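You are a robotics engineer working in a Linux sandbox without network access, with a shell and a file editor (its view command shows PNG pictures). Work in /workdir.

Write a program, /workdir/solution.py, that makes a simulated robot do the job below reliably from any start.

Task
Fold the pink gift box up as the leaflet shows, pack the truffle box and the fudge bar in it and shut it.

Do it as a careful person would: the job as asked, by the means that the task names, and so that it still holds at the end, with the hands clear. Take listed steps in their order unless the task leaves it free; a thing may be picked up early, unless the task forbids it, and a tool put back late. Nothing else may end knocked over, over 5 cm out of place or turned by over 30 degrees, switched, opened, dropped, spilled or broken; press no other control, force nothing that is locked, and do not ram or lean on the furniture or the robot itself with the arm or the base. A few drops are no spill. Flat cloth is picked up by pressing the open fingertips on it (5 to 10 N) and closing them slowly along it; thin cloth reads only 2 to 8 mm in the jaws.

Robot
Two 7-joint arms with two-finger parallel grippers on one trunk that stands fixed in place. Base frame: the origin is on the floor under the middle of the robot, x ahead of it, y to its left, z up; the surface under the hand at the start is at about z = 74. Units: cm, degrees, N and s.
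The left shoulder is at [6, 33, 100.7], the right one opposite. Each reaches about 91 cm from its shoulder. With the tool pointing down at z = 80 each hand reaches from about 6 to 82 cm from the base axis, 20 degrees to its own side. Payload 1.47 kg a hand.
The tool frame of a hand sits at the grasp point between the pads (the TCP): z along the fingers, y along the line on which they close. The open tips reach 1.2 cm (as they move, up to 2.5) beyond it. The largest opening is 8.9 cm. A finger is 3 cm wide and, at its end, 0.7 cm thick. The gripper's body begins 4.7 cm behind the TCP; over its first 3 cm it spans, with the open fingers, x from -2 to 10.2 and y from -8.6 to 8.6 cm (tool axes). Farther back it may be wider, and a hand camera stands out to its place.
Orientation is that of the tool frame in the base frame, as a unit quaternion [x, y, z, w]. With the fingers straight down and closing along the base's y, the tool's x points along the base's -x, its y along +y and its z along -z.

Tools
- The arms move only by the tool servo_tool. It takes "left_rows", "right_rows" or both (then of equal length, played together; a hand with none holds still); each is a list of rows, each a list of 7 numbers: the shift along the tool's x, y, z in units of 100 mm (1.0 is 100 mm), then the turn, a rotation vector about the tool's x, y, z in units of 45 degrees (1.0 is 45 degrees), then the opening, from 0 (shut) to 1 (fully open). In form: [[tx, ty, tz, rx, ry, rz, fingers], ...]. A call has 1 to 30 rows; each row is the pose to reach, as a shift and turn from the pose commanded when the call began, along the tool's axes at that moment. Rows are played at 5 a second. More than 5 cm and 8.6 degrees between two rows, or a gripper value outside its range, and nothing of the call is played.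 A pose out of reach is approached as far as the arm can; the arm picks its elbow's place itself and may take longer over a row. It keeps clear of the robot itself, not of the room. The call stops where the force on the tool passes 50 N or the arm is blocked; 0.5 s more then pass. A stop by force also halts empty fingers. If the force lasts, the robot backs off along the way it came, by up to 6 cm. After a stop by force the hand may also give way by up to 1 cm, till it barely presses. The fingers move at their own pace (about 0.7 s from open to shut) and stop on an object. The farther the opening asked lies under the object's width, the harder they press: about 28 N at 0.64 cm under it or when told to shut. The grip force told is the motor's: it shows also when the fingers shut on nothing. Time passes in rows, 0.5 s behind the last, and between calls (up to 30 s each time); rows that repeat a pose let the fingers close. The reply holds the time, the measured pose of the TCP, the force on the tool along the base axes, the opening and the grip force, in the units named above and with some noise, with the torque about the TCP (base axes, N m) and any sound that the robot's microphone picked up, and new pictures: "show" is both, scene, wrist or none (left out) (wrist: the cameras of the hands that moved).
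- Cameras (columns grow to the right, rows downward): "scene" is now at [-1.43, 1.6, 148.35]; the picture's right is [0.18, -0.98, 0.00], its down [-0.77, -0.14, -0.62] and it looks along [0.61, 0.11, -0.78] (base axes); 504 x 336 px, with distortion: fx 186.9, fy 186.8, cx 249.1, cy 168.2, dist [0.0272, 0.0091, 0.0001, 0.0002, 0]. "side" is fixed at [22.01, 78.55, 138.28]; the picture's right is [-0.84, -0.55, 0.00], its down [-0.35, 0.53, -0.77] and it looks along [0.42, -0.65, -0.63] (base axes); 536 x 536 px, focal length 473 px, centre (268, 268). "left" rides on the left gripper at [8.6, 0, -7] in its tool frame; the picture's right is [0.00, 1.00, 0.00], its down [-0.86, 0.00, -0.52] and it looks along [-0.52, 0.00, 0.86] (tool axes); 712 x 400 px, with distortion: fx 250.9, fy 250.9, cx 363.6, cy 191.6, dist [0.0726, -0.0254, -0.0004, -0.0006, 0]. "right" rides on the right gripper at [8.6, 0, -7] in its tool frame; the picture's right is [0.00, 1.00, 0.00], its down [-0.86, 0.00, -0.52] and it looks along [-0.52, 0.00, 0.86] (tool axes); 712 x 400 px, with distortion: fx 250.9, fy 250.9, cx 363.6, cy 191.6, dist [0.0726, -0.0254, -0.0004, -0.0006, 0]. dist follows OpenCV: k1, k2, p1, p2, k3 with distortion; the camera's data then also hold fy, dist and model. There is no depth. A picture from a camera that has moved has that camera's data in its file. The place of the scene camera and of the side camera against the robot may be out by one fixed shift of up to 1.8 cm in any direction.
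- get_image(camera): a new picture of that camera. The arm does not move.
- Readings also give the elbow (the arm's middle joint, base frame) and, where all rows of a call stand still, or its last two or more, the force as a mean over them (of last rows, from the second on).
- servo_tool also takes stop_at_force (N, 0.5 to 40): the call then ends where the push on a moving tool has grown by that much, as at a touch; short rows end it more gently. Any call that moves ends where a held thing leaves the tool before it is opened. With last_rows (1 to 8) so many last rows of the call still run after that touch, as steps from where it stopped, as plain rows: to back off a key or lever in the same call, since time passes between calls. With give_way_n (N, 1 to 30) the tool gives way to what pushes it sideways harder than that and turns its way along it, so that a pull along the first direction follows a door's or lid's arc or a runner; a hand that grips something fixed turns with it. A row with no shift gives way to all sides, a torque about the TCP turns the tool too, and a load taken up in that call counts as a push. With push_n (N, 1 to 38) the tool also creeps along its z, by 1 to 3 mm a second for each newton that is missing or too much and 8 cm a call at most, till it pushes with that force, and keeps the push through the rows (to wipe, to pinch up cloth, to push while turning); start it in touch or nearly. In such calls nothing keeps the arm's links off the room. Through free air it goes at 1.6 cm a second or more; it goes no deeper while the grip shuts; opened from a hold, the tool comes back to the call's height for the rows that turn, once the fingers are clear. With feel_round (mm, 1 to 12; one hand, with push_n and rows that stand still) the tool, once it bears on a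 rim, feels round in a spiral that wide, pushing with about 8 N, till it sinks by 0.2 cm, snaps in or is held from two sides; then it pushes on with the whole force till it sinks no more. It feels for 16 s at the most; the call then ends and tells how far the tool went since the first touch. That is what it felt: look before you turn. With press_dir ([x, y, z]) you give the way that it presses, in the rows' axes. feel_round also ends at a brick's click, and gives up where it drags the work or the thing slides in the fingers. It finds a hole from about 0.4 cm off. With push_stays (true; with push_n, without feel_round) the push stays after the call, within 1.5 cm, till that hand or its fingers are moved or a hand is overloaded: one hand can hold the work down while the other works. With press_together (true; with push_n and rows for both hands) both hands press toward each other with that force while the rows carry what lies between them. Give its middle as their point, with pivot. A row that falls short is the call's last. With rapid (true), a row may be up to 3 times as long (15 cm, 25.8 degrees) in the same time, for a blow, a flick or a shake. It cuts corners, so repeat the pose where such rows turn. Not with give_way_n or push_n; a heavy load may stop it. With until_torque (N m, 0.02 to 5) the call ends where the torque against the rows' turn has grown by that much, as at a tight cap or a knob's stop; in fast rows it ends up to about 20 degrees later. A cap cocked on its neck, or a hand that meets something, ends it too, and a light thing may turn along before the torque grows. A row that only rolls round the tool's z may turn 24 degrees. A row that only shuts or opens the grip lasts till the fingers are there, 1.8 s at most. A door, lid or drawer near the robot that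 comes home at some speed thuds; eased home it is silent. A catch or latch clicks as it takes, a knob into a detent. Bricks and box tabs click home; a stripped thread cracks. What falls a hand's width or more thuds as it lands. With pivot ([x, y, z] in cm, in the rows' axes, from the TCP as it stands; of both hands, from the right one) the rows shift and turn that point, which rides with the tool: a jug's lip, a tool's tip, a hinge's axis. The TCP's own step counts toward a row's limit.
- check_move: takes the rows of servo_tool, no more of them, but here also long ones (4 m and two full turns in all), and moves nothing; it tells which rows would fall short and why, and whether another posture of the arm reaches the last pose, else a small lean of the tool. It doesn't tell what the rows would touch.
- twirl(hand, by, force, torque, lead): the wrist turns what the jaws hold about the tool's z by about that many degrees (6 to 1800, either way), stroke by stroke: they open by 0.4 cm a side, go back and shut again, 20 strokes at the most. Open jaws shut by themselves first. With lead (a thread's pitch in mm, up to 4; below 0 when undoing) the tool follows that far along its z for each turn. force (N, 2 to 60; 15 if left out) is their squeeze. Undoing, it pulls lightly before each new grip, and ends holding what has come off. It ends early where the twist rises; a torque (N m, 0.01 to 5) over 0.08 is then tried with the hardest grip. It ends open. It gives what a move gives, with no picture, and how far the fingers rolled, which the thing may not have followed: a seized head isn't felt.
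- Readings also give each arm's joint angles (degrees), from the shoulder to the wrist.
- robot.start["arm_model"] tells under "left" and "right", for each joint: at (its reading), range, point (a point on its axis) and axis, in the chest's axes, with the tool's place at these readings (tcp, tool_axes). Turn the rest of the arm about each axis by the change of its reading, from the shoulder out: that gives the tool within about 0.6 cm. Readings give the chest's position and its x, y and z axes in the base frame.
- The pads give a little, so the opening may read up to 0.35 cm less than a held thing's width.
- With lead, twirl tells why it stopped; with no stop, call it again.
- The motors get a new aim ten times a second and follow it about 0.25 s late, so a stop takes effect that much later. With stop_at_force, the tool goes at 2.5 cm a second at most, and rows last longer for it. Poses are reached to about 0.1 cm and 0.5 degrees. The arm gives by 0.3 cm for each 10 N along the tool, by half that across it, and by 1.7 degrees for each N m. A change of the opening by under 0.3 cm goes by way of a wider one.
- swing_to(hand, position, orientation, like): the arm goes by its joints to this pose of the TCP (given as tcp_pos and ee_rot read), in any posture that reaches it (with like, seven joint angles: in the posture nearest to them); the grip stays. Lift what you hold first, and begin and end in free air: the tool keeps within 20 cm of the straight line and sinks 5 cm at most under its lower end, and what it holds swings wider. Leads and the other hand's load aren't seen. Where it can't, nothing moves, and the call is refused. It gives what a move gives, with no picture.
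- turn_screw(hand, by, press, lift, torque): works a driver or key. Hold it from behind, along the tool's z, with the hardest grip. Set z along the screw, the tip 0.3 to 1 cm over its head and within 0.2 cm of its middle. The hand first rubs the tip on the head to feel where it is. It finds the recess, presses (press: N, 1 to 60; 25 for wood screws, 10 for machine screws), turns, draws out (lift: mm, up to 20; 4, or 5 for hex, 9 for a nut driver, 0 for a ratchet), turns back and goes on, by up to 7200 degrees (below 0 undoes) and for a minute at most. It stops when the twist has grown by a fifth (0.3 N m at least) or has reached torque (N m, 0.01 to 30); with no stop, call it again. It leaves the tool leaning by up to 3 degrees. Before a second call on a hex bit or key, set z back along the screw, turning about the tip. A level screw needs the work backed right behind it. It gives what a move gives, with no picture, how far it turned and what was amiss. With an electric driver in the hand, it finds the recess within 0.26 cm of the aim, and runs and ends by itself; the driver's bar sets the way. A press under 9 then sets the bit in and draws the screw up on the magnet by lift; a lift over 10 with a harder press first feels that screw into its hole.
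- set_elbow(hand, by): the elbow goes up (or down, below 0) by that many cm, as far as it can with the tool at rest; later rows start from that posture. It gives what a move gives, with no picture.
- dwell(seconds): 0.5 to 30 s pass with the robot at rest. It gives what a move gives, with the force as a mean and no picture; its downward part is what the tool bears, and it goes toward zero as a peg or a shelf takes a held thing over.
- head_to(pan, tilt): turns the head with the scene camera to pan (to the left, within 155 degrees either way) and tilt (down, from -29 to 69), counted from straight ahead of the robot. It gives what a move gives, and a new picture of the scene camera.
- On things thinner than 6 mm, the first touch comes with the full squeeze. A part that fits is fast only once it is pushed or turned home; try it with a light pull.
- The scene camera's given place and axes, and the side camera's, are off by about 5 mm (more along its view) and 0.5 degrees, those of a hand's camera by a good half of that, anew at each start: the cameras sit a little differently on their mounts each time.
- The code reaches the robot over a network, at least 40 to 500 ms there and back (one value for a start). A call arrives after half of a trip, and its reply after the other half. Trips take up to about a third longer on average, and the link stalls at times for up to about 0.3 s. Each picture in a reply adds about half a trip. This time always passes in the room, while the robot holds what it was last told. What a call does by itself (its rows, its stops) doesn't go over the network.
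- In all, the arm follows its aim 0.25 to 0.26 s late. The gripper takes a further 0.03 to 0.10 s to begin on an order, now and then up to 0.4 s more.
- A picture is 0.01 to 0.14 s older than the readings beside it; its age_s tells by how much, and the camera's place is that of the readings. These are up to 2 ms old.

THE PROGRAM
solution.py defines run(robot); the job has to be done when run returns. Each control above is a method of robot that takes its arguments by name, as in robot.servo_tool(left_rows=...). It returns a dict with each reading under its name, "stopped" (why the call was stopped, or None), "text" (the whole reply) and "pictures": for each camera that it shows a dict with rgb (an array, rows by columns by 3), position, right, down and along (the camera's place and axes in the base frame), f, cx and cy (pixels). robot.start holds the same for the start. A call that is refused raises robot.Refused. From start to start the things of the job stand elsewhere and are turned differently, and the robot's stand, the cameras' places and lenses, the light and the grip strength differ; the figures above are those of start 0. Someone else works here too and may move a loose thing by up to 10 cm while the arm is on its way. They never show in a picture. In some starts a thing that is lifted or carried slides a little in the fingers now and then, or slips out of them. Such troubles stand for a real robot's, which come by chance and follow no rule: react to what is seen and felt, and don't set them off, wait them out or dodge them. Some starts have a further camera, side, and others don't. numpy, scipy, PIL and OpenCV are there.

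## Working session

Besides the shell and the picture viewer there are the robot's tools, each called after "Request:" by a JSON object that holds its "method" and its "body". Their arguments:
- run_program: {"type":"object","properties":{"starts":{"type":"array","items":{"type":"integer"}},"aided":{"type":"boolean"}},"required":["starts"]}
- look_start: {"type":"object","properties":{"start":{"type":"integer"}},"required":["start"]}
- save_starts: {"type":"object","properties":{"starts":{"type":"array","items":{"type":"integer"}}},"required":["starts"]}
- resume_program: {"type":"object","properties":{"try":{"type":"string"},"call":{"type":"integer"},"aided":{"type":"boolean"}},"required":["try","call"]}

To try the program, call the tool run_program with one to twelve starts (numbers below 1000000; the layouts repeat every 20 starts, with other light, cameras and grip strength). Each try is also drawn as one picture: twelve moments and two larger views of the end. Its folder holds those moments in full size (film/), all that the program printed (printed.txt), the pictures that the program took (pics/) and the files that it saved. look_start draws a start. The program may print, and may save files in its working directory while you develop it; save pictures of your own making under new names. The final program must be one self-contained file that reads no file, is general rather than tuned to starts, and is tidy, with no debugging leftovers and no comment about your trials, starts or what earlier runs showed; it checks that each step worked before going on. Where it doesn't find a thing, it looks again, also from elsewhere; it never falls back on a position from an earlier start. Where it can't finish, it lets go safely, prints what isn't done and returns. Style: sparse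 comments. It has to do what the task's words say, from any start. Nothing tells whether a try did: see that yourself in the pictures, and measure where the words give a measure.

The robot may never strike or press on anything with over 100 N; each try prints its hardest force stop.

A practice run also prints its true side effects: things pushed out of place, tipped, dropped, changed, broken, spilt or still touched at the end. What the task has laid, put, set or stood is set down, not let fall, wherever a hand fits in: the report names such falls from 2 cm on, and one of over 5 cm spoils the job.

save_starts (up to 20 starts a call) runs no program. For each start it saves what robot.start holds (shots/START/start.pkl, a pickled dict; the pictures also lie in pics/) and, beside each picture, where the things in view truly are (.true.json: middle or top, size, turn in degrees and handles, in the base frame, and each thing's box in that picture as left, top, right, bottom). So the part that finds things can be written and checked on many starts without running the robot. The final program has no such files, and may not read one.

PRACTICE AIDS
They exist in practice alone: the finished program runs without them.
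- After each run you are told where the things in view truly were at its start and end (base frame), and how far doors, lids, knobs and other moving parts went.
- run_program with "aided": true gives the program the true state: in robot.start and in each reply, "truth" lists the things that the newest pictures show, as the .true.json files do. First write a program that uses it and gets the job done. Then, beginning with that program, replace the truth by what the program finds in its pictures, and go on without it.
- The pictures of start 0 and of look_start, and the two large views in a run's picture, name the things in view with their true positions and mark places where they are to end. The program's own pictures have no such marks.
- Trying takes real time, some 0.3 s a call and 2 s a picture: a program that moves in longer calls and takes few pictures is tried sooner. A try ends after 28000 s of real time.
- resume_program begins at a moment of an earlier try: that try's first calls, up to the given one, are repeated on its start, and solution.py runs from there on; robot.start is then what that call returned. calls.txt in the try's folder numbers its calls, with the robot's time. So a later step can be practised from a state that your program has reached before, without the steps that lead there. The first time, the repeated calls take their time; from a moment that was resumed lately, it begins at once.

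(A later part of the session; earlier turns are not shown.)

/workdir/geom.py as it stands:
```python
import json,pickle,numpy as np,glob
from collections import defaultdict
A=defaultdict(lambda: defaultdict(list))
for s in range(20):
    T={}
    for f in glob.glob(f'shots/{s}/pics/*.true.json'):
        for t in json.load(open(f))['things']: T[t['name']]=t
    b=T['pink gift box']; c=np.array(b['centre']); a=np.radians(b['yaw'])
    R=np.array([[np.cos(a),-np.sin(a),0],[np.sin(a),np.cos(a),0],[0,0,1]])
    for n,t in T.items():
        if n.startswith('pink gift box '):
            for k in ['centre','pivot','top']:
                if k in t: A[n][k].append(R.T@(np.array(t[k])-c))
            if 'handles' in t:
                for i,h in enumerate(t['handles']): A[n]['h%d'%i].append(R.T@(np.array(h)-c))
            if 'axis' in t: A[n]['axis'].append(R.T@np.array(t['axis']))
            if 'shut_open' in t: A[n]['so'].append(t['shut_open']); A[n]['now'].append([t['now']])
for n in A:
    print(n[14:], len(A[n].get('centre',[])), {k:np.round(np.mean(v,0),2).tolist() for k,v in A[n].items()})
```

```bash
cd /workdir/dev; cat geom.py work.py
```

```text
# The blank in its own frame: u along the box, v toward the lid, z up from the table.
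CARD = 0.3
HALF_U, HALF_V, WALL = 10.83, 6.65, 6.3
EAR_U, ROLL_U, SIDE_END, TAB_END = 10.49, 17.13, 23.9, 24.1
LID_V, LID_U, TUCK_V, TUCK_END = 12.96, 9.68, 25.88, 31.5
SIGN = {"left": -1, "right": 1}


def make_panels():
    """name: (parent, a point on its crease, the way it points when flat, outline)"""
    def rect(u0, u1, v0, v1):
        return [(u0, v0), (u1, v0), (u1, v1), (u0, v1)]

    def both(half):
        return half + [(-u, v) for u, v in half[::-1]]

    panels = {
        "base": (None, None, None, rect(-HALF_U, HALF_U, -HALF_V, HALF_V)),
        "front": ("base", (0, -HALF_V), (0, -1), both([(EAR_U, -HALF_V), (EAR_U, -LID_V), (1, -LID_V), (0.7, -12.25), (0.05, -11.96)])),
        "back": ("base", (0, HALF_V), (0, 1), rect(-EAR_U, EAR_U, HALF_V, LID_V)),
        "lid": ("back", (0, LID_V), (0, 1), rect(-LID_U, LID_U, LID_V, TUCK_V)),
        "tuck": ("lid", (0, TUCK_V), (0, 1), both([(9.2, TUCK_V), (9.2, 29.3), (8.9, 30.4), (8.1, 31.2), (7, TUCK_END)])),
    }
    ear = [(EAR_U, 6.85), (16.8, 6.85), (16.8, 11.1), (14.2, 12.5), (EAR_U, 12.7)]
    wing = [(LID_U, 13.05), (11, 13.4), (12.5, 14.8), (14, 17), (15, 18.7), (15, 23.2), (LID_U, 25.1)]
    for side, s in SIGN.items():
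        parts = {"outer": ("base", HALF_U, 0, rect(HALF_U, ROLL_U, -6.75, 6.75)),
                 "top": (side + " outer", ROLL_U, 0, rect(ROLL_U, 17.8, -6.35, 6.35)),
                 "inner": (side + " top", 17.8, 0, [(17.8, -6.35), (SIDE_END, -6.1), (SIDE_END, 6.1), (17.8, 6.35)]),
                 "front ear": ("front", EAR_U, -HALF_V, [(u, -v) for u, v in ear]),
                 "back ear": ("back", EAR_U, HALF_V, ear),
                 "wing": ("lid", LID_U, LID_V, wing)}
        for name, (parent, u0, v0, outline) in parts.items():
            panels[side + " " + name] = (parent, (s * u0, v0), (s, 0), [(s * u, v) for u, v in outline])
    return panels


PANELS = make_panels()


def flat(uv, z=CARD / 2):
    uv = np.asarray(uv, float)
    return np.concatenate([uv, np.full(uv.shape[:-1] + (1,), z)], -1)


class Crease:
    def __init__(self, o, out, inward):
        self.o, self.out, self.inward = o, out, inward
        self.axis = np.cross(out, inward)

    def along(self, deg):
        return self.out * np.cos(np.radians(deg)) + self.inward * np.sin(np.radians(deg))

    def at(self, deg, r):
        return self.o + r * self.along(deg)


class Box:
    def __init__(self, x, y, z, yaw, angles=None):
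        self.o, self.yaw, self.R = np.array([x, y, z], float), float(yaw), rot(UP, yaw)
        self.angles = dict(angles or {})

    def at(self, p):
        return self.o + np.asarray(p, float) @ self.R.T

    def local(self, p):
        return (np.asarray(p, float) - self.o) @ self.R

    def folded(self, **angles):
        return Box(*self.o, self.yaw, {**self.angles, **angles})

    def placing(self, name):
        """Rotation and shift that take the flat panel to where it is, in the box's frame."""
        parent, point, out, _ = PANELS[name]
        if parent is None:
            return np.eye(3), np.zeros(3)
        R, t = self.placing(parent)
        turn = rot(np.cross(flat(out, 0), UP), self.angles.get(name, 0.0))
        return R @ turn, t + R @ (flat(point) - turn @ flat(point))

    def crease(self, name, through=None):
        parent, point, out, _ = PANELS[name]
        R, t = self.placing(parent)
        return Crease(R @ flat(point if through is None else through) + t, R @ flat(out, 0), R @ UP)

    def pose(self, local):
        return Pose(self.at(local.p), self.R @ local.R, local.w)


PAD_HALF, PAD_THICK = 1.5, 0.7


def reach(w):
    return float(np.interp(w, [0, 2, 4, 6, 7.5, 8.9], [2.55, 2.53, 2.42, 2.1, 1.75, 1.25]))


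def leaning(toward, deg, roll=0.0):
    """Tool pointing down with the hand leaning toward a side, the camera on its upper side."""
    t = unit([toward[0], toward[1], 0])
    return rot(np.cross(UP, t), deg) @ frame(-UP, x=-t) @ rot(UP, roll)


def finger_at(point, R, w=0.0, x=0.0, y=0.0, up=0.0):
    """Pose that puts a point of the fingers, counted from the middle of their ends, at a place."""
    return Pose(np.asarray(point, float) - R @ [x, y, reach(w) - up], R, w)


def finger_corners(w):
    ends = [(x * PAD_HALF, y * (w / 2 + PAD_THICK), 0.0) for x in (-1, 1) for y in (-1, 1)]
    return np.array(ends + [(x * 1.1, y * (w / 2 + 1.35), -1.0) for x in (-1, 1) for y in (-1, 1)])


def touching(point, normal, R, w=0.0):
    """Pose in which the fingers touch a plane at a point, pressing along its normal."""
    corners = finger_corners(w) @ R.T
    lead = corners @ normal
    weight = np.exp((lead - lead.max()) / 0.25)
    contact = weight @ corners / weight.sum()
    return finger_at(np.asarray(point, float) - contact - normal * (lead.max() - contact @ normal), R, w)


def pushing(crease, deg, r, R, w=0.0):
    normal = crease.along(deg + 90)
    return touching(crease.at(deg, r) - normal * CARD / 2, normal, R, w)


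def steps(a, b, most=8.0):
    return np.linspace(a, b, int(np.ceil(abs(b - a) / most)) + 1)


JOINT_GIVE = np.array([3e-6, 2e-5, 8e-6, 8e-6, 5e-5, 3e-5, 5e-5])
OTHER = {"left": "right", "right": "left"}
SCOOP_OPEN = 4.5


class Job:
    def __init__(self, robot):
        self.arms = Arms(robot)
        self.box = None

    def move(self, hand, path, **options):
        path = [path] if isinstance(path, Pose) else path
        if not self.arms.go({hand: [self.box.pose(q) for q in path]}, **options):
            raise Stop(f"the {hand} hand was held up")

    def here(self, hand):
        aim = self.arms.aim[hand]
        return Pose(self.box.local(aim.p), self.box.R.T @ aim.R, aim.w)

    def hover(self, hand, pose, back=6.0, up=5.0):
        self.move(hand, pose.moved(up * UP - back * pose.R[:, 2]), cm=4.8, deg=8.4)

    def lookout(self, hand):
        """A pose on the hand's own side, clear of the box, from which its camera sees the box."""
        side = [0, -SIGN[hand]]
        return Pose(self.box.o + [-4, 26 * side[1], 22], leaning(side, 52), MAX_OPEN)

    def park(self, hand, back=6.0, up=5.0):
        arms, goal = self.arms, self.lookout(hand)
        q = arms.aim[hand]
        q = q.moved(-back * q.R[:, 2])
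        end = goal if angle_between(q.R, goal.R) < 65 else goal.but(R=q.R)
        if not arms.go({hand: [q, q.moved(up * UP), end, end]}, cm=4.8, deg=8.4):
            raise Stop(f"the {hand} hand was held up")
        if end is not goal or np.abs(np.degrees(arms.chain[hand].posture(goal)[0]) - arms.joints(hand)).max() > 35:
            log("   reposture", hand, np.round(arms.joints(hand)))
            arms.swing(hand, goal)

    def give(self, hand):
        J = self.arms.chain[hand].forward(np.radians(self.arms.joints(hand)))[2][:3]
        return (J * JOINT_GIVE) @ J.T

    def press(self, hands, force):
        """Bear straight down, making up for the way the arms give."""
        arms, want = self.arms, force * UP
        felt = {h: np.zeros(3) for h in hands}
        for _ in range(4):
            arms.go({h: [arms.aim[h].moved(-0.85 * self.give(h) @ (want - felt[h]))] * 5 for h in hands})
            felt = {h: arms.mean_force(h) for h in hands}
            if all(abs(f[2] - force) < 0.15 * force + 0.5 and np.linalg.norm(f[:2]) < 0.1 * force + 0.7 for f in felt.values()):
                break
        log("press", {h: np.round(f, 1).tolist() for h, f in felt.items()})

    def hold_down(self, hand, pose, force=18.0):
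        self.move(hand, [pose.moved([0, 0, 1.5]), pose.moved([0, 0, 0.4]), pose, pose])
        self.rest = self.arms.aim[hand]
        self.press([hand], force)

    def let_up(self, hand):
        self.arms.go({hand: [self.rest, self.rest, self.rest.moved([0, 0, 0.5]), self.rest.moved([0, 0, 2])]})


def standing(u, v, R):
    """Closed fingers with their lowest edge on the flat card at (u, v)."""
    return finger_at([u, v, CARD], R, x=-PAD_HALF)


def ramp(crease, deg, length, pitch, depth, over=0.0, roll=0.0, yaw=0.0, finger=0, gap=SCOOP_OPEN):
    """The fingers' narrow side against a flap's free edge, reaching past it by depth."""
    R = leaning(crease.out, 0)
    y = R[:, 1]
    R = rot(np.cross(UP, crease.out), pitch) @ rot(np.cross(crease.out, y), yaw) @ rot(np.cross(y, UP), roll) @ R
    side = finger * (gap / 2 + PAD_THICK)
    edge = crease.at(deg, length - over) - crease.along(deg + 90) * CARD / 2
    return finger_at(edge + side * y, R, gap, x=PAD_HALF, y=side, up=depth)


def scoop(crease, length, top, lift=1.1, over=0.5, gap=SCOOP_OPEN):
    """One finger lifts the edge by friction, the other gets below it and takes it up like a ramp."""
    def deg(height):
        return np.degrees(np.arcsin(height / length))

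    clear = 0.12
    roll = np.degrees(np.arcsin((lift - clear) / (gap + 2 * PAD_THICK)))
    path = [ramp(crease, 0, length, -1.5, -clear, o, -1.5, 4, 1, gap) for o in (-1.0, -0.3, 0, over / 2, over)]
    path += [ramp(crease, deg(s * (lift - clear)), length, -1.5, -clear, over, s * (roll + 1.5) - 1.5, 4, 1, gap) for s in (0.35, 0.7, 1)]
    path += [ramp(crease, deg(lift - clear), length, 0, -clear, over, roll, 0, 1, gap)]
    path += [ramp(crease, deg(lift), length, 0, lift - clear, over, roll, -4, -1, gap)]
    for s in (0.2, 0.4, 0.6, 0.8, 1):
        path.append(ramp(crease, deg(lift + 2.2 * s), length, 35 * s, lift - clear, over * (1 - 0.4 * s), roll * (1 - s), -4, -1, gap))
    for a in steps(deg(lift + 2.2), 55, min(6.0, 100 / length))[1:]:
        s = (a - deg(lift + 2.2)) / (55 - deg(lift + 2.2))
        path.append(ramp(crease, a, length, 35, lift - clear + 0.6 * s, 0.6 * over * (1 - s), 0, -4 * (1 - s), -1, gap))
    R = leaning(crease.out, 35)
    for a in steps(55, top, min(8.0, 140 / length))[1:]:
        path.append(finger_at(crease.at(a, length - lift - 0.5) - crease.along(a + 90) * CARD / 2, R, gap, x=PAD_HALF))
    return path
```

```bash
cd /workdir/dev; cat walls.py table.py sides.py
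```

```text
MIDDLE = np.array([0.0, 5.5, 0.0])


DRAG_PAIRS = [((-14, 0), (14, 0)), ((-13.5, 9.6), (13.5, -9.6)), ((-13.5, -9.6), (13.5, 9.6)), ((0, 28.5), (0, -9.5)),
              ((-12.3, 20.5), (13.5, -9.6)), ((12.3, 20.5), (-13.5, -9.6))]
RIM = np.concatenate([np.linspace(a, b, 5) for *_, shape in PANELS.values() for a, b in zip(shape, np.roll(shape, 1, 0))])


def plan_drag(J, goal):
    """The pair of panels and the way that bring the flat blank nearest to its goal in one stroke."""
    box, best = J.box, (np.inf,)
    need = (goal.yaw - box.yaw + 180) % 360 - 180
    s = np.linspace(0, 1, 13)
    for pair in DRAG_PAIRS + [p[::-1] for p in DRAG_PAIRS]:
        d = box.R @ flat(np.subtract(*pair), 0)
        line = np.degrees(np.arctan2(d[1], d[0]))
        if not 35 <= line <= 145:
            continue
        for share, dx, dy, bulge in product((1, 0.6), (0, -4, 3), (0, 6, 12), (0, 6, 12)):
            turn = share * np.clip(need, 33 - line, 147 - line)
            end = goal.at(MIDDLE) + [dx, dy, 0]
            way = []
            for k in s:
                centre = box.at(MIDDLE) * (1 - k) + end * k + np.array([dx / 2, bulge, 0]) * np.sin(np.pi * k)
                way.append(Box(*(centre - rot(UP, box.yaw + k * turn) @ MIDDLE), box.yaw + k * turn))
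            room = np.array([J.table.room(b.at(flat(RIM))) for b in way])
            tips = np.array([b.at(flat(pair)) for b in way])
            far = np.linalg.norm(tips[..., :2] - [J.arms.chain[h].shoulder[:2] for h in HANDS], axis=-1)
            cost = (abs(need - turn) / 4 + np.hypot(dx, dy) + 0.1 * bulge + 0.05 * max(far.max(), 70)
                    + 30 * max(0, min(2.5, room[0]) - room.min()) + 30 * max(0, J.table.edge + 3 - tips[..., 0].min())
                    + 5 * max(0, far.max() - 79) + 5 * max(0, 27 - far.min()))
            best = min(best, (cost, pair, way), key=lambda c: c[0])
    log("drag", round(best[0], 1), best[1], np.round(best[2][-1].o, 1), round(best[2][-1].yaw))
    return best[1:]


def drag(J, pair, way):
    arms = J.arms
    facing = {h: unit(arms.chain[h].shoulder[:2] * [1, 2.2] - way[6].at(flat(p))[:2]) for h, p in zip(HANDS, pair)}
    facing = {h: [0.6 * f[0], SIGN[h] * -0.8] for h, f in facing.items()}

    def poses(box, z=0.0):
        return {h: finger_at(box.at(flat(p, CARD + z)), leaning(facing[h], 28), x=-PAD_HALF) for h, p in zip(HANDS, pair)}

    for h, q in poses(way[0], 12).items():
        arms.swing(h, q)
    arms.go(poses(way[0], 1))
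    arms.go(poses(way[0]), cm=0.5)
    J.press(HANDS, 7.0)
    sunk = {h: arms.aim[h].p - q.p for h, q in poses(way[0]).items()}
    arms.go({h: [poses(b)[h].moved(sunk[h]) for b in way + way[-1:] * 2] for h in HANDS}, cm=1.5)
    log("slid", {h: np.round(arms.mean_force(h), 1).tolist() for h in HANDS})
    arms.go(poses(way[-1], 0.5), cm=0.4)
    arms.go(poses(way[-1], 14))


def place_blank(J):
    goal = J.table.first_place()
    for _ in range(6):
        off = J.box.o - goal.o
        if abs((J.box.yaw + 180) % 360 - 180) < 8 and abs(off[0]) < 1.8 and -2 < off[1] < 3:
            return
        drag(J, *plan_drag(J, goal))
        J.see("slid")
        log(np.round(J.box.o, 1), round(J.box.yaw, 1))


def lift_flap(J, hand, name, length, top, holding, **options):
    J.hover(OTHER[hand], holding)
    J.hover(hand, scoop(J.box.crease(name), length, top, **options)[0])
    J.hold_down(OTHER[hand], holding)
    J.see("held")
    path = scoop(J.box.crease(name), length, top, **options)
    J.move(hand, [path[0].moved([0, 0, 1])])
    J.move(hand, path + [path[-1]] * 3)
    J.see("scooped", force=hand)
    J.move(hand, [ramp(J.box.crease(name), a, length, 35, d) for a, d in ((55, 1.5), (42, 1.5), (32, 1.0), (32, -1.5))], cm=2)
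    J.let_up(OTHER[hand])
    J.see("lifted " + name)


def bend_front(J):
    J.hold_down("left", standing(-4.5, 4.0, leaning([0, 1], 45)), 18)
    J.see("held")
    crease = J.box.crease("front")
    path = [ramp(crease, 30, WALL, 35, d) for d in (-1, 1.0)] + [ramp(crease, a, WALL, 35, 1.3) for a in (40, 50)]
    for a in steps(60, 171):
        point = crease.at(a, np.interp(a, [60, 100, 180], [5.0, 5.6, 4.4])) - crease.along(a + 90) * CARD / 2
        path.append(finger_at(point, leaning([0, -1], np.interp(a, [60, 110], [35, 3])), SCOOP_OPEN, x=PAD_HALF))
    J.move("right", path + [path[-1]] * 3)
    J.see("bent", force="right")
    J.move("right", path[:5:-2] + [path[6].moved([0, -4, 3])])
    J.let_up("left")
    J.see("front")


def bend_back(J, goal):
    holding = standing(-21, 1, leaning([-0.3, -1], 35))
    J.move("right", J.here("right").moved([0, -2, 10]))
    J.hover("right", holding)
    J.hold_down("right", holding, 16)
    J.see("held")
    crease = J.box.crease("back", (-4, HALF_V))
    first = J.box.angles["back"] - 6
    angles = steps(first, goal, 5)
    path = [pushing(crease, a, np.interp(a, [70, 125], [16.5, 10]), leaning([0, 1], np.interp(a, [45, 110], [65, 30])), SCOOP_OPEN) for a in angles]
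    away = path[0].moved(-11 * crease.along(first + 180))
    J.move("left", [away] + path + [path[-1]] * 3)
    J.see("bent", force="left")
    back = [q for q, a in zip(path, angles) if a > 62][::-2]
    J.move("left", back + [back[-1].moved([0, 6, 0])])
    J.let_up("right")
    J.see("back")


class Table:
    """The near edge, the foot of the leaflet's stand and the slab's outline."""

    def __init__(self, edge, stand, slab):
        self.edge, self.stand, self.slab = edge, stand, slab

    def room(self, points):
        x, y, yaw = self.slab
        d = np.abs((points[:, :2] - [x, y]) @ rot(UP, yaw)[:2, :2]) - [6.5, 12.5]
        slab = np.where(d.max(1) > 0, np.linalg.norm(np.maximum(d, 0), axis=1), d.max(1))
        return min(slab.min(), self.stand - points[:, 0].max())

    def first_place(self):
        for y in np.arange(5.0, 45.0):
            box = Box(self.edge + 24.5, y, 74.0, 0)
            if self.room(box.at(flat(np.r_[RIM, [(-4, -19), (4, -19)]]))) > 3:
                break
        return box


def astride(box, name, u, lean, w, r):
    """Fingers on both sides of an upright panel, leaning along it toward the nearer end."""
    crease = box.crease(name, (u, PANELS[name][1][1]))
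    deg, side = box.angles.get(name, 0), np.array([np.sign(u), 0, 0])
    z = -(crease.along(deg) * np.cos(np.radians(lean)) + side * np.sin(np.radians(lean)))
    return finger_at(crease.at(deg, r), frame(z, x=-side), 0).but(w=w)


def ear_path(box, side, end, top=140):
    s, back = SIGN[side], end == "back"
    crease = box.crease(f"{side} {end} ear", (s * EAR_U, HALF_V + 2.7 if back else -HALF_V - 3.7))
    path = []
    for a in steps(-40 if back else -80, top, 12):
        swing = np.radians(np.interp(a, [40, 130], [0, 40]) if back else 0)
        lean = np.interp(a, [40, 130], [58, 42]) if back else np.interp(a, [-50, 20], [0, 22])
        path.append((a, pushing(crease, a, 4.4, leaning([s * np.cos(swing), -np.sin(swing)], lean))))
    return path


def rolled(box, side, outer, inner):
    """The side wall with its outer part at one angle and its inner part pointing at another."""
    top = min((inner - outer) / 2, 90)
    return box.folded(**{side + " outer": outer, side + " top": top, side + " inner": inner - outer - top})


def one_finger(point, normal, R, w, finger, edges):
    """Pose in which one finger of the open hand touches a plane at a point, pressing along its normal."""
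    outline = (PAD_HALF, 0, 0), (PAD_HALF, PAD_THICK, 0), (1.1, 1.35, -1.0)
    corners = np.array([(s * x, finger * (w / 2 + y), z) for x, y, z in outline for s in edges]) @ R.T
    lead = corners @ normal
    weight = np.exp((lead - lead.max()) / 0.15)
    contact = weight @ corners / weight.sum()
    return finger_at(np.asarray(point, float) - contact - normal * (lead.max() - contact @ normal), R, w)


def nutcracker(point, normal, R, back, back_normal, least=0.0, most=7.5, edges=(-1, 1)):
    """One finger presses at a point while the other reaches to the plane behind it."""
    finger = 1 if R[:, 1] @ back_normal > 0 else -1
    w = most
    for _ in range(2):
        pose = one_finger(point, normal, R, w, finger, edges)
        tip = pose.p + R @ [0, -finger * w / 2, reach(w)]
        w = float(np.clip(w + (tip - back) @ back_normal / max(finger * R[:, 1] @ back_normal, 0.2), least, most))
    return one_finger(point, normal, R, w, finger, edges)


def lift_path(box, side, top=98):
    """From below a side flap that stands off the table, up to upright."""
    crease, length = box.crease(side + " outer"), SIDE_END - HALF_U
    path = [ramp(crease, a, length, 35, d, gap=0) for a, d in ((14, -1.5), (14, 1.4), (22, 1.7), (30, 2), (38, 2.2), (46, 2.3))]
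    return path + [pushing(crease, a, 10.6, leaning(crease.out, 35)) for a in steps(55, top)]


def roll_path(box, side):
    s, path = SIGN[side], []
    wall = box.crease(side + " outer")

    def turned(b):
        return rot([0, s, 0], np.interp(b, [180, 215], [20, 0])) @ leaning([0, -1], 35)

    def contact(b):
        state = rolled(box, side, 92, b)
        normal = wall.along(b + 90)
        return state, state.crease(side + " inner", (s * 17.8, -1.6)).o + np.interp(b, [110, 140, 215, 240, 270], [3.7, 4.3, 4.6, 4.5, 3.5]) * wall.along(b) - normal * CARD / 2, normal

    state, point, normal = contact(105)
    a, b = Pose(point, leaning(wall.out, 35), 0), Pose(point, turned(105), 0)
    path += [(state, touching(point, normal, a.towards(b, k).R)) for k in np.linspace(0, 1, 9)]
    for b in list(steps(105, 180, 11))[1:] + list(steps(180, 270, 7))[1:]:
        state, point, normal = contact(b)
        back = wall.at(90, 3) + np.interp(b, [140, 190], [1.5, -0.15]) * wall.out
        path.append((state, nutcracker(point, normal, turned(b), back, -wall.out, most=np.interp(b, [105, 150], [0, 7]), edges=(-1,))))
    return path


def take(J, hand, name, u, lean, **angles):
    """Grip the front wall or the tuck flap, set it to these angles and bear on it a little."""
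    r, w = {"front": (3.4, 4.0), "lid": (9.0, 7.0)}[name]
    J.grip = lambda box, w=0.0: astride(box, name, u, lean, w, r)
    q = J.grip(J.box, w)
    J.hover(hand, q, 9, 2)
    J.move(hand, [q.moved(-7.5 * q.R[:, 2]), q, q, q.but(w=0), q.but(w=0)], cm=2.5)
    set_held(J, hand, **angles)
    log("took", hand, round(J.arms.last[hand + "_gripper_width"], 2), np.round(J.box.R.T @ J.arms.mean_force(hand), 1))


def set_held(J, hand, **angles):
    way = [J.box.folded(**{k: J.box.angles.get(k, 0) * (1 - s) + a * s for k, a in angles.items()}) for s in (0.25, 0.5, 0.75, 1, 1, 1)]
    J.move(hand, [J.grip(b).moved([0, 0, -0.12]) for b in way], cm=1.5, deg=4)
    J.box = way[-1]


def leave(J, hand):
    q = J.here(hand).but(w=4.5)
    J.move(hand, [q] * 3)
    J.park(hand, 8, 3)


def carry(J, hand, goal):
    q = J.here(hand).moved([0, 0, 0.25])
    a = J.box
    turn = (goal.yaw - a.yaw + 180) % 360 - 180
    way = [Box(*(a.o + s * (goal.o - a.o)), a.yaw + s * turn, a.angles) for s in np.linspace(0, 1, 9)]
    J.arms.go({hand: [b.pose(q) for b in way] + [way[-1].pose(q.moved([0, 0, -0.25]))] * 2}, cm=2, deg=4)
    J.box = way[-1]


def fold_ear(J, side, end, top=140):
    path = [q for _, q in ear_path(J.box, side, end, top)]
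    J.hover(side, path[0], 8, 2)
    J.move(side, path + path[-1:] * 3, cm=2.5)
    J.see("ear bent", force=side)
    J.move(side, path[-2:-int(top / 23) - 3:-1], cm=3)
    J.park(side, 7, 3)
    J.see(side + " " + end + " ear")


def raise_side(J, side, top=97):
    crease, length = J.box.crease(side + " outer"), TAB_END - HALF_U
    path = scoop(crease, length, top, lift=1.3, over=0.45, gap=6.0)
    J.hover(side, path[0], 0, 6)
    J.move(side, [path[0].moved([0, 0, 1])])
    J.move(side, path + path[-1:] * 3)
    J.see("raised", force=side)
    J.move(side, path[-2:-6:-1] + [ramp(crease, a, length, 35, d, gap=6.0) for a, d in ((55, 1.5), (42, 1.5), (36, 1.0), (36, -2))], cm=3)
    J.park(side, 3, 3)
    J.see(side + " side")


def roll_side(J, side, **held):
    path = lift_path(J.box, side)
    J.hover(side, path[0].moved([2 * SIGN[side], 0, 0]), 4, 3)
    J.move(side, [path[0].moved([2 * SIGN[side], 0, 1])] + path + path[-1:] * 2, cm=2.5)
    J.see("lifted", force=side)
    if J.box.angles[side + " outer"] < 75:
        raise Stop("side not up")
    set_held(J, OTHER[side], **held)
    path = [q for _, q in roll_path(J.box, side)]
    J.move(side, path[:9] + path[8:9] * 2, cm=2.5)
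    for i, j in ((9, 18), (18, 24), (24, 26), (26, 28), (28, 30)):
        J.move(side, path[i:j] + path[i:j][-1:] * 2, cm=2.5)
        J.see("rolled %d w%.2f" % (j, J.arms.last[side + "_gripper_width"]), force=side)
        if np.linalg.norm(J.arms.mean_force(side)) > 25:
            raise Stop("jammed")
    for w, z in ((0, 0.2), (1.3, 0.2), (0, 0.2), (0, -0.2), (0, -0.6), (1.6, -0.6)):
        J.move(side, [path[-1].but(w=w).moved([0, 0, z])] * 4)
        J.see("pinched %.2f" % J.arms.last[side + "_gripper_width"], force=side)
    J.move(side, [path[-1].but(w=4)] * 3)
    J.park(side, 7, 2)
    J.see(side + " rolled")
    if J.box.angles[side + " outer"] < 80:
        raise Stop("not latched")
```

```bash
cd /workdir/dev; cat pack.py lid.py aid.py e14.py e11.py; cat clear.py t1.py lg pic.py tools.py
```

```text
SWEET = np.array([10.5, 4.4, 1.8])
SWEET_LEAN = 28


def on_sweet(foot, toward, w=SWEET[1]):
    """Fingers astride a sweet whose underside has its middle at foot, leaning along it."""
    toward = unit([*toward[:2], 0])
    return finger_at(foot + 0.7 * toward + 0.25 * UP, leaning(toward, SWEET_LEAN), SWEET[1], x=-PAD_HALF).but(w=w)


def choose_grip(J, foot, yaw, goal):
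    best = (np.inf,)
    for hand, turn in product(HANDS, (0, 180)):
        pose = on_sweet(foot, rot(UP, yaw + turn)[:, 0], 7.0)
        found = [J.arms.chain[hand].posture(q) for q in (pose, pose.moved(10 * UP), goal)]
        cost = sum(10 * miss + cost + max(0, 0.9 - q[3]) for q, miss, cost in found) + (hand == "left")
        best = min(best, (cost, hand, pose), key=lambda c: c[0])
    return best[1:]


def turn_round(shoulder, a, b):
    """From one pose to another of the same lean, turning the way the wrist allows."""
    def outward(q):
        return np.degrees(np.arctan2(*(q.p - shoulder)[1::-1]))

    def heading(q):
        return (np.degrees(np.arctan2(q.R[1, 0], q.R[0, 0])) - outward(q) + 180) % 360 - 180

    turn = heading(b) + outward(b) - heading(a) - outward(a)
    return [a.but(p=a.p + s * (b.p - a.p), R=rot(UP, s * turn) @ a.R) for s in np.linspace(0, 1, 7)]


def pack(J, foot, yaw, u):
    arms = J.arms
    goal = J.box.pose(on_sweet(np.array([u, 0.3, CARD]), [0, -1], 0))
    hand, pose = choose_grip(J, foot, yaw, goal)
    log("pack", hand, np.round(pose.p, 1))
    arms.swing(hand, pose.moved(12 * UP))
    empty = arms.mean_force(hand)
    arms.go({hand: [pose.moved(2.5 * UP), pose, pose, pose.but(w=0), pose.but(w=0)]}, cm=3)
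    log("width", arms.last[hand + "_gripper_width"], arms.mean_force(hand))
    lifted = pose.but(w=0).moved(7.5 * UP)
    way = [goal.moved(J.box.R @ d) for d in ((24 - u, -5, 8.5), (0, -3, 8.5), (0, 0, 8), (0, 0, 1.0))]
    if not arms.go({hand: turn_round(arms.chain[hand].shoulder, lifted, way[0]) + way + way[-1:]}, cm=3, carrying=True):
        raise Stop("carry")
    arms.go({hand: goal.moved(-0.4 * UP)}, cm=0.25, stop_at_force=3, carrying=True)
    log("set", np.round(arms.pose(hand).p - goal.p, 2), arms.force(hand))
    q = arms.aim[hand].but(w=5.2)
    arms.go({hand: [q, q, q.moved(7 * UP)]}, cm=2.5)
    return hand


def on_wing(box, side, w=0.0, tilt=17):
    """Fingers astride a wing's upper edge."""
    crease = box.crease(side + " wing", (SIGN[side] * LID_U, LID_V + 8.7))
    out, up = crease.along(box.angles.get(side + " wing", 0)), box.crease("lid").along(box.angles.get("lid", 0))
    z = -(up * np.cos(np.radians(tilt)) + out * np.sin(np.radians(tilt)))
    return finger_at(crease.o + 3.1 * out, frame(z, x=-out)).but(w=w)


def on_tuck(box, side, w=0.0):
    """Fingers astride the tuck flap's end."""
    crease = box.crease("tuck", (SIGN[side] * 6.0, TUCK_V))
    deg = box.angles.get("tuck", 0)
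    return finger_at(crease.at(deg, 3.8), frame([-SIGN[side], 0, 0], x=-crease.along(deg))).but(w=w)


def on_lid(box, side, r=5.8, u=2.5):
    crease = box.crease("lid", (SIGN[side] * u, LID_V))
    return pushing(crease, box.angles["lid"], r, rot([0, SIGN[side], 0], 15) @ leaning([0, -1], -8))


def beside(side, w):
    return Pose([22 * SIGN[side], -1, 17], rot([0, SIGN[side], 0], 10) @ leaning([0, -1], 5), w)


def off_wing(q, side):
    """Out from below the lid to beside the box."""
    q = q.but(w=2.4)
    clear = q.moved(-3.2 * q.R[:, 2])
    return [q, q, clear, Pose(clear.p + [7.5 * SIGN[side], 0, 1], rot([1, 0, 0], -10) @ q.R, 2.4), beside(side, 2.4)]


def at_tuck(box):
    crease = box.crease("tuck", (1.0, TUCK_V))
    return pushing(crease, box.angles["tuck"], min(4.2, crease.o[2] - 8.5), leaning([0.15, -1], 42))


import pickle
TRUE = {"front": "front wall", "back": "back wall", "lid": "lid", "tuck": "tuck flap"}
for _s in HANDS:
    TRUE.update({_s + " outer": _s + " outer wall", _s + " top": _s + " wall top", _s + " inner": _s + " inner wall",
                 _s + " front ear": _s + " front ear", _s + " back ear": _s + " back ear", _s + " wing": _s + " lid wing"})
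SHORT = {k: "".join(w[0] for w in k.split()).capitalize() if " " in k else k for k in TRUE}


def with_model(start):
    if "arm_model" in start:
        return start
    return {**start, "arm_model": pickle.load(open("/workdir/shots/7/start.pkl", "rb"))["arm_model"]}


def log(*a):
    with open("log.txt", "a") as f:
        print(*a, file=f)


def things(r):
    t = r.get("truth") or []
    if isinstance(t, dict):
        t = t["things"]
    return {x["name"]: x for x in t}


def true_box(T, old):
    n = "pink gift box"
    angles = dict(old.angles) if old else {}
    angles.update({k: T[n + " " + v]["now"] for k, v in TRUE.items() if n + " " + v in T})
    if n + " back wall" not in T and n + " lid" in T and n in T:
        p = Box(*T[n]["centre"][:2], 74.0, T[n]["yaw"]).local(T[n + " lid"]["pivot"])
        angles["back"] = np.degrees(np.arctan2(p[2] - 0.15, p[1] - HALF_V))
    model = Box(0, 0, 0, 0, angles)
    P, Q = [], []
    if n in T:
        P.append((0, 0)), Q.append(T[n]["centre"][:2])
    for k in ("front", "back", "lid", "tuck", "left outer", "right outer", "left top", "right top", "left inner", "right inner"):
        chain, seen = k, True
        while chain != "base":
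            seen, chain = seen and n + " " + TRUE[chain] in T, PANELS[chain][0]
        if seen:
            P.append(model.crease(k).o[:2]), Q.append(T[n + " " + TRUE[k]]["pivot"][:2])
    if len(P) < 3:
        return Box(*old.o, old.yaw, angles) if n not in T else Box(*T[n]["centre"][:2], 74.0, T[n]["yaw"], angles)
    P, Q = np.array(P, float), np.array(Q, float)
    a, b = P - P.mean(0), Q - Q.mean(0)
    yaw = np.degrees(np.arctan2((a[:, 0] * b[:, 1] - a[:, 1] * b[:, 0]).sum(), (a * b).sum()))
    o = Q.mean(0) - rot(UP, yaw)[:2, :2] @ P.mean(0)
    return Box(o[0], o[1], 74.0, yaw, angles)


def _see(J, tag="", cams=("left", "right"), force=None):
    T = {}
    for c in cams:
        J.arms.look(c)
        T.update(things(J.arms.last_pic))
    old, J.box, J.T = J.box, true_box(T, J.box), T
    s = " ".join("%s=%.0f" % (SHORT[k], v) for k, v in J.box.angles.items() if abs(v - (old.angles.get(k, 0) if old else 0)) >= 1.2)
    if old is not None:
        d, t = old.local(J.box.o)[:2], J.box.yaw - old.yaw
        if np.abs(d).max() > 0.12 or abs(t) > 0.5:
            s += " moved %s %.1f" % (np.round(d, 1).tolist(), t)
    if "pink gift box" in T and T["pink gift box"]["tilt"]:
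        s += " tilt %s" % T["pink gift box"]["tilt"]
    if force:
        s += " f%s" % np.round(J.box.R.T @ J.arms.mean_force(force), 1).tolist()
    log("%s [t=%.0f]" % (tag, J.arms.last["t"]), s)


Job.see = _see


def _trace(A, dense, i, j):
    skip = ("stops so far", "left joints allow", "right joints allow", "t:", "left_", "right_", "chest", "head pan", "time")
    notes = [l for l in A.last["text"].split("\n") if l.strip() and not l.startswith(skip) and "by as much as was asked" not in l]
    off = {h: round(float(np.linalg.norm(A.pose(h).p - v[j - 1].p)), 1) for h, v in dense.items()}
    if notes or (max(off.values()) > 2.5 and not A.last["stopped"]):
        log("   !", off, " / ".join(notes)[:200])


Arms.trace = _trace


def aided_table(J, edge):
    J.see("start", ("left", "scene", "right"))
    s = J.T["marble slab"]
    J.table = Table(edge, edge + 54, (s["centre"][0], s["centre"][1], s["yaw"]))


def guarded(steps, known={"front": 85, "back": 60}):
    def run(robot):
        J = Job(robot)
        J.box = Box(52, 18, 74, -90, known)
        J.see("start", ("left", "scene", "right"))
        try:
            steps(J)
        except Stop as e:
            log("STOP", e)
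    return run


def state(J, tag, cams=("left", "right", "scene"), keep=False):
    box = J.box
    J.see(tag, cams)
    seen = J.box
    if not keep:
        J.box = box
    log("     ", " ".join("%s=%.0f" % (SHORT[k], seen.angles[k]) for k in ("front", "back", "lid", "tuck", "left wing", "right wing")),
        [(round(J.arms.last[h + "_gripper_width"], 2), np.round(J.box.R.T @ J.arms.mean_force(h), 1).tolist()) for h in HANDS],
        [np.round(J.arms.joints(h)).astype(int).tolist() for h in HANDS])


def both(J, paths, **options):
    if not J.arms.go({h: [J.box.pose(q) for q in path] for h, path in paths.items()}, **options):
        raise Stop("held up")


def fold_wings(J):
    box = J.box

    def held(hand, lid, wing):
        return on_wing(box.folded(lid=lid, back=np.interp(lid, [0, 15], [box.angles["back"], 89]), **{hand + " wing": wing}), hand)

    first = {h: held(h, 0, 0).but(w=3.0) for h in HANDS}
    both(J, {h: [q.moved(-8 * q.R[:, 2] + [4 * SIGN[h], 0, 0]), q.moved(-5 * q.R[:, 2])] for h, q in first.items()})
    both(J, {h: [q, q] + [q.but(w=0)] * 3 for h, q in first.items()}, cm=2)
    both(J, {h: [held(h, 0, a) for a in steps(0, 98)] for h in HANDS})
    state(J, "wings")
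    both(J, {h: [held(h, a, 98) for a in steps(0, 20, 5)] for h in HANDS})
    state(J, "wings")
    both(J, {h: [held(h, a, w) for a, w in ((25, 96), (29, 92), (32, 89))] for h in HANDS})
    state(J, "wings")
    J.move("left", off_wing(J.here("left"), "left"))
    state(J, "left off")
    J.move("right", [held("right", a, 89) for a in steps(32, 56, 5)] + [held("right", 56, 89)] * 2)
    state(J, "further")
    J.move("right", [held("right", a, 88) for a in steps(56, 37, 5)] + off_wing(held("right", 37, 88), "right"))
    state(J, "off", keep=True)


def bend_tuck(J):
    box = J.box
    hold = on_lid(box, "left")
    n = box.crease("lid").along(box.angles["lid"] - 90)
    J.move("left", [hold.moved([-8, 5, 8]), hold.moved(2 * n + [0, 0, 3]), hold.moved(1.0 * n), hold.moved(0.5 * n), hold.moved(0.1 * n)])
    grip = on_tuck(box, "right", 4.0)
    J.move("right", [grip.moved([9, 0, 0]), grip.moved([4, 0, 0]), grip, grip, grip.but(w=0), grip.but(w=0)])
    state(J, "tuck gripped")
    if J.arms.last["right_gripper_width"] < 0.15:
        raise Stop("no tuck")
    for a, b in ((0, 45), (45, 95)):
        path = [on_tuck(box.folded(tuck=t), "right") for t in steps(a, b)]
        J.move("right", path + path[-1:] * 2)
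        state(J, "tuck")
    path = [on_tuck(box.folded(tuck=t), "right") for t in steps(95, 52)]
    J.move("right", path + [path[-1].but(w=2.0)] * 2 + [path[-1].but(w=2.0).moved([8, 0, 0]), beside("right", 0)])
    state(J, "tuck left", keep=True)


def shut(J):
    box = J.box
    lid, tuck = box.angles["lid"], box.angles["tuck"]
    first = at_tuck(box.folded(tuck=tuck - 8))
    J.move("right", [first.moved([10, -4, 5]), first.moved([0, -1, 3]), first], cm=3.5)

    def follow(states):
        way = [box.folded(lid=a, tuck=t) for a, t in states + states[-1:] * 2]
        both(J, {"left": [on_lid(b, "left") for b in way], "right": [at_tuck(b) for b in way]}, cm=1.2)

    for part in ([(lid, tuck), (41, 62), (48, 72)], [(52, 85), (55, 100)], [(57, 110), (59, 116), (63, 116)], [(66, 114), (68, 111), (70, 108)]):
        follow(part)
        state(J, "tucking %d %d" % part[-1])
    q = J.here("right")
    J.move("right", [q.moved([0, -1.5, 0.5]), q.moved([0, -4, 2]), q.moved([10, -5, 6]), beside("right", 0)], cm=3)
    J.park("right", 0, 0)
    state(J, "entered")
    for a, b in ((70, 82), (82, 88), (88, 91), (91, 94)):
        path = [on_lid(box.folded(lid=a), "left") for a in steps(a, b, 3)]
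        J.move("left", path + path[-1:] * 3)
        state(J, "shutting")
        if J.arms.mean_force("left")[2] > 22:
            break
    q = J.here("left")
    J.move("left", [q.moved([0, 0, z]) for z in (0.3, 0.6, 1, 2, 4, 8)] + [beside("left", 0)])
    J.park("left", 0, 0)
    state(J, "end")
    J.arms.robot.dwell(seconds=20)
    state(J, "later")


@guarded
def run(J):
    take(J, "right", "front", 4, 20, front=89)
    carry(J, "right", Box(54, 16, 74, -73))
    leave(J, "right")
    J.see("carried", ("left", "right", "scene"))
    fold_wings(J)
    bend_tuck(J)
    shut(J)


def extra(J):
    r = J.arms.last
    log("   keys", {k: v for k, v in r.items() if not k.startswith(("left_", "right_", "chest", "head", "text", "pictures", "truth"))})


@guarded
def run(J):
    for side in ("right", "left"):
        s = SIGN[side]
        q = finger_at([s * 10.15, -2, 6.8], leaning([s, 0], 25), x=-PAD_HALF)
        J.hover(side, q, 3, 3)
        J.move(side, [q.moved([0, 0, 1]), q.moved([0, 0, 0.3])] + [q.moved([0, 0, 0.3])] * 2)
        for z in (0, -0.25, -0.5, -0.8, -1.1):
            J.move(side, [q.moved([0, 0, z])] * 4)
            extra(J)
            f = J.arms.mean_force(side)
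            if z == -0.5:
                log(J.arms.last["text"])
            J.see("pressed %.2f" % z, force=side)
            if f[2] > 22:
                break
        J.move(side, [q, q.moved([0, 0, 1]), q.moved([0, 0, 2])], cm=1)
        J.see("up")
        J.park(side, 3, 3)
        J.see("parked")
"""offline: hand vs panels clearance, and IK along paths"""
import pickle,sys
def load(*files):
    ns={}
    exec("\n".join(open('/workdir/dev/'+f).read() for f in files),ns)
    return ns
import numpy as np, cv2
def boxpts(x,y,z,step=0.45):
    ax=[np.linspace(a,b,max(2,int(abs(b-a)/step)+2)) for a,b in (x,y,z)]
    g=np.stack(np.meshgrid(*ax,indexing='ij'),-1)
    m=np.zeros(g.shape[:3],bool); m[[0,-1]]=True; m[:,[0,-1]]=True; m[:,:,[0,-1]]=True
    return g[m]
def hand_parts(w):
    r=float(np.interp(w,[0,2,4,6,7.5,8.9],[2.55,2.53,2.42,2.1,1.75,1.25]))
    P={}
    Y=np.interp(w,[0,4.5,8.9],[5.2,7.3,8.7]); Z=np.interp(w,[0,4.5,8.9],[-3.8,-5.2,-7])
    for s,n in ((1,'+'),(-1,'-')):
        P['pad'+n]=np.r_[boxpts((-1.55,1.55),(w/2,w/2+.7),(r-4.2,r)),boxpts((-1.1,1.1),(w/2+.7,w/2+1.35),(r-4.2,r-1))]*[1,s,1]
        line=[(w/2+1.35,r-4.2),(w/2+2.0,r-5.2),(Y,Z),(Y,Z-1.2),(5.2,-8.5)]; inner=[(w/2+.2,r-4.2),(max(w/2-2,.3),-4.7)]
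        L=np.concatenate([np.linspace(a,b,7) for l in (line,inner) for a,b in zip(l,l[1:])])
        P['link'+n]=np.array([(x,s*y,z) for x in (-1.4,0,1.4) for y,z in L])
    P['body']=np.r_[boxpts((-2.6,2.6),(-5.2,5.2),(-9,-4.7),.9),boxpts((-3.6,3.6),(-5.2,5.2),(-15.5,-9),1.2),boxpts((-5.8,-3.4),(-2,2),(-12.2,-8.3),1)]
    P['cam']=np.r_[boxpts((7.4,11),(-1.4,1.4),(-10,-6.7),.8),np.linspace((3.7,0,-12),(8,0,-9.5),6)]
    a=np.linspace(0,6.28,16)
    P['wrist']=np.array([(rr*np.cos(t),rr*np.sin(t),z) for z,rr in ((-16,4),(-19,4),(-22,5),(-26,5.5),(-30,5.5)) for t in a])
    return P
def poly_dist(pts,poly):
    poly=np.array(poly,float); a=poly; b=np.roll(poly,-1,0); d=b-a
    t=np.clip(((pts[:,None]-a)*d).sum(-1)/(d*d).sum(-1),0,1)
    dist=np.linalg.norm(pts[:,None]-a-t[...,None]*d,axis=-1).min(1)
    y=pts[:,1:2]; cross=((a[:,1]>y)!=(b[:,1]>y))&(pts[:,0:1]<a[:,0]+(y-a[:,1])*d[:,0]/np.where(d[:,1]==0,1e-9,d[:,1]))
    return np.where(cross.sum(1)%2==1,-dist,dist)
def clearance(ns,box,pose,skip=()):
    out={}
    for part,P in hand_parts(pose.w).items():
        W=pose.p+P@pose.R.T
        out[part,'table']=W[:,2].min()
        for name,(_,_,_,shape) in ns['PANELS'].items():
            if name in skip: continue
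            R,t=box.placing(name); q=(W-t)@R
            dz=np.abs(q[:,2]-.15)-.15
            near=dz<2
            if not near.any(): continue
            d=poly_dist(q[near,:2],shape)
            out[part,name]=np.hypot(np.maximum(d,0),np.maximum(dz[near],0)).min()
    return out
def report(ns,items,limit=0.8,skip=()):
    """items: (tag, box, pose)"""
    for tag,box,pose in items:
        c=clearance(ns,box,pose,skip)
        print(tag,'w%.1f'%pose.w,' '.join('%s/%s:%.1f'%(a,''.join(x[0] for x in b.split()) if ' ' in b else b,v) for (a,b),v in sorted(c.items(),key=lambda k:k[1]) if v<limit))
START=pickle.load(open('/workdir/shots/7/start.pkl','rb'))
def ik(ns,hand,box,path):
    ch=ns['Chain'](START,hand); q,m,c=ch.posture(box.pose(path[0])); Q=[q];M=[m]
    for p in path[1:]:
        q,m,c=ch.solve(box.pose(p),q,15); Q.append(q);M.append(m)
    Q=np.degrees(Q)
    return 'miss %.1f  lo %s hi %s'%(max(M),np.round(Q.min(0)).astype(int).tolist(),np.round(Q.max(0)).astype(int).tolist())
def between(a,b):
    from scipy.spatial import cKDTree
    A,B=[p.p+np.concatenate(list(hand_parts(p.w).values()))@p.R.T for p in (a,b)]
    return cKDTree(A).query(B)[0].min()
def sweep(ns,tag,box,poses,hand=None,other=None):
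    dense=[a.towards(c,s) for a,c in zip(poses,poses[1:]) for s in np.linspace(0,1,6)]
    print(tag,[ (lambda m:'%.1f %s'%(m[1],'/'.join(m[0])))(min((min(clearance(ns,box,q).items(),key=lambda k:k[1]) for q in dense[6*i:6*i+6]),key=lambda k:k[1])) for i in range(len(poses)-1)])
    if other: print('   between %.1f'%min(between(q,other) for q in dense))
    if hand: print('  ',ik(ns,hand,box,dense))
from clear import *
ns=load('base.py','kin.py','motion.py','geom.py','work.py','walls.py','sides.py','lid.py','pack.py'); globals().update(ns)
tray={'front':89,'back':84,'lid':0}
for h in HANDS: tray.update({h+' outer':90,h+' top':80,h+' inner':99,h+' front ear':90,h+' back ear':90})
b=Box(52,18,74,-90,tray)
print(np.round(beside('left',0).R,2),np.round(beside('right',0).R,2))
s=wing_way(b)[-1]; t=s.folded(**{'left wing':90,'right wing':90})
L=off_wing(on_wing(s,'left'),'left')[1:]; q=on_lid(t,'left'); n=t.crease('lid').along(t.angles['lid']-90)
sweep(ns,'left',t,(L+[q.moved([0,1,7]),q.moved(1.0*n)])[::-1],'left',on_wing(s,'right'))
R=off_wing(on_wing(s,'right'),'right')[1:]; g=on_tuck(t,'right',3.5)
sweep(ns,'right',t,R+[g.moved([9,0,0]),g],'right',q)
t2=t.folded(tuck=50); g=on_tuck(t.folded(tuck=62),'right',2.6); t3=t.folded(lid=56,tuck=38)
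sweep(ns,'front',t2,[g,g.moved([8,0,0]),beside('right',0),at_tuck(t3).moved([8,-5,4]),at_tuck(t3).moved([0,-3,4])],'right',q)
for l,T in ((56,45),(56,80),(56,112),(62,112),(66,112),(70,108)):
    k=t.folded(lid=l,tuck=T); report(ns,[('%d/%d'%(l,T),k,at_tuck(k))],1.5,('tuck',)); print('    between %.1f'%between(at_tuck(k),on_lid(k,'left')))
#!/bin/bash
cd /workdir/runs; n=${1:-1}; for d in $(ls -d */ | tail -$n); do echo "== $d"; sed -E 's/ e\[[^]]*\] a[0-9.]+//g' ${d}log.txt | cut -c1-${2:-220}; done
import sys,glob,re
from tools import *
def pictures(tag):
    run=sorted(glob.glob('/workdir/runs/%s*'%tag))[-1]
    calls=[(int(l.split()[0]),float(l.split()[1])) for l in open(run+'/calls.txt') if l.split()[0].isdigit() and ('get_image' in l or 'head_to' in l)]
    fs=sorted(glob.glob(run+'/pics/*.png'),key=lambda f:int(os.path.basename(f).split('_')[0]))
    return [(t,n,f) for (n,t),f in zip(calls[::-1],fs[::-1])][::-1]
if __name__=='__main__':
    P=pictures(sys.argv[1]); ims=[]
    for spec in sys.argv[3:]:
        t,cam,*crop=spec.split(':')
        tt,n,f=min([p for p in P if p[2].endswith(cam+'.png')],key=lambda p:abs(p[0]-float(t)))
        im=cv2.imread(f)[:,:,::-1]
        if crop:
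            x0,y0,x1,y1=map(int,crop[0].split(',')); im=im[y0:y1,x0:x1]
        print(os.path.basename(f),tt,'call',n); ims.append(im)
    save('a.png',montage(ims,2),float(sys.argv[2]))
import json,pickle,glob,os,sys
sys.path.insert(0,'/workdir/dev')
from base import *
def load_cam(png):
    d=json.load(open(png[:-4]+'.json')); d['rgb']=cv2.imread(png)[:,:,::-1].copy(); return Camera(d)
def truth(s):
    T={}
    for f in glob.glob(f'/workdir/shots/{s}/pics/*.true.json'):
        for t in json.load(open(f))['things']: T[t['name']]=t
    return T
def start(s): return pickle.load(open(f'/workdir/shots/{s}/start.pkl','rb'))
def save(name,rgb,scale=1):
    if scale!=1: rgb=cv2.resize(rgb,None,fx=scale,fy=scale,interpolation=cv2.INTER_CUBIC if scale>1 else cv2.INTER_AREA)
    cv2.imwrite('/workdir/pics/'+name,rgb[:,:,::-1])
def ortho(cam,o,ex,ey,w,h,res):
    u,v=np.meshgrid(np.arange(0,w,res),np.arange(0,h,res))
    P=np.array(o)+u[...,None]*np.array(ex)+v[...,None]*np.array(ey)
    uv=cam.project(P).astype(np.float32)
    return cv2.remap(cam.rgb,uv[...,0],uv[...,1],cv2.INTER_CUBIC)
def montage(ims,cols):
    h=max(i.shape[0] for i in ims); w=max(i.shape[1] for i in ims)
    rows=(len(ims)+cols-1)//cols
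    W=np.zeros((h*rows,w*cols,3),np.uint8)
    for k,i in enumerate(ims): W[(k//cols)*h:(k//cols)*h+i.shape[0],(k%cols)*w:(k%cols)*w+i.shape[1]]=i
    return W
```

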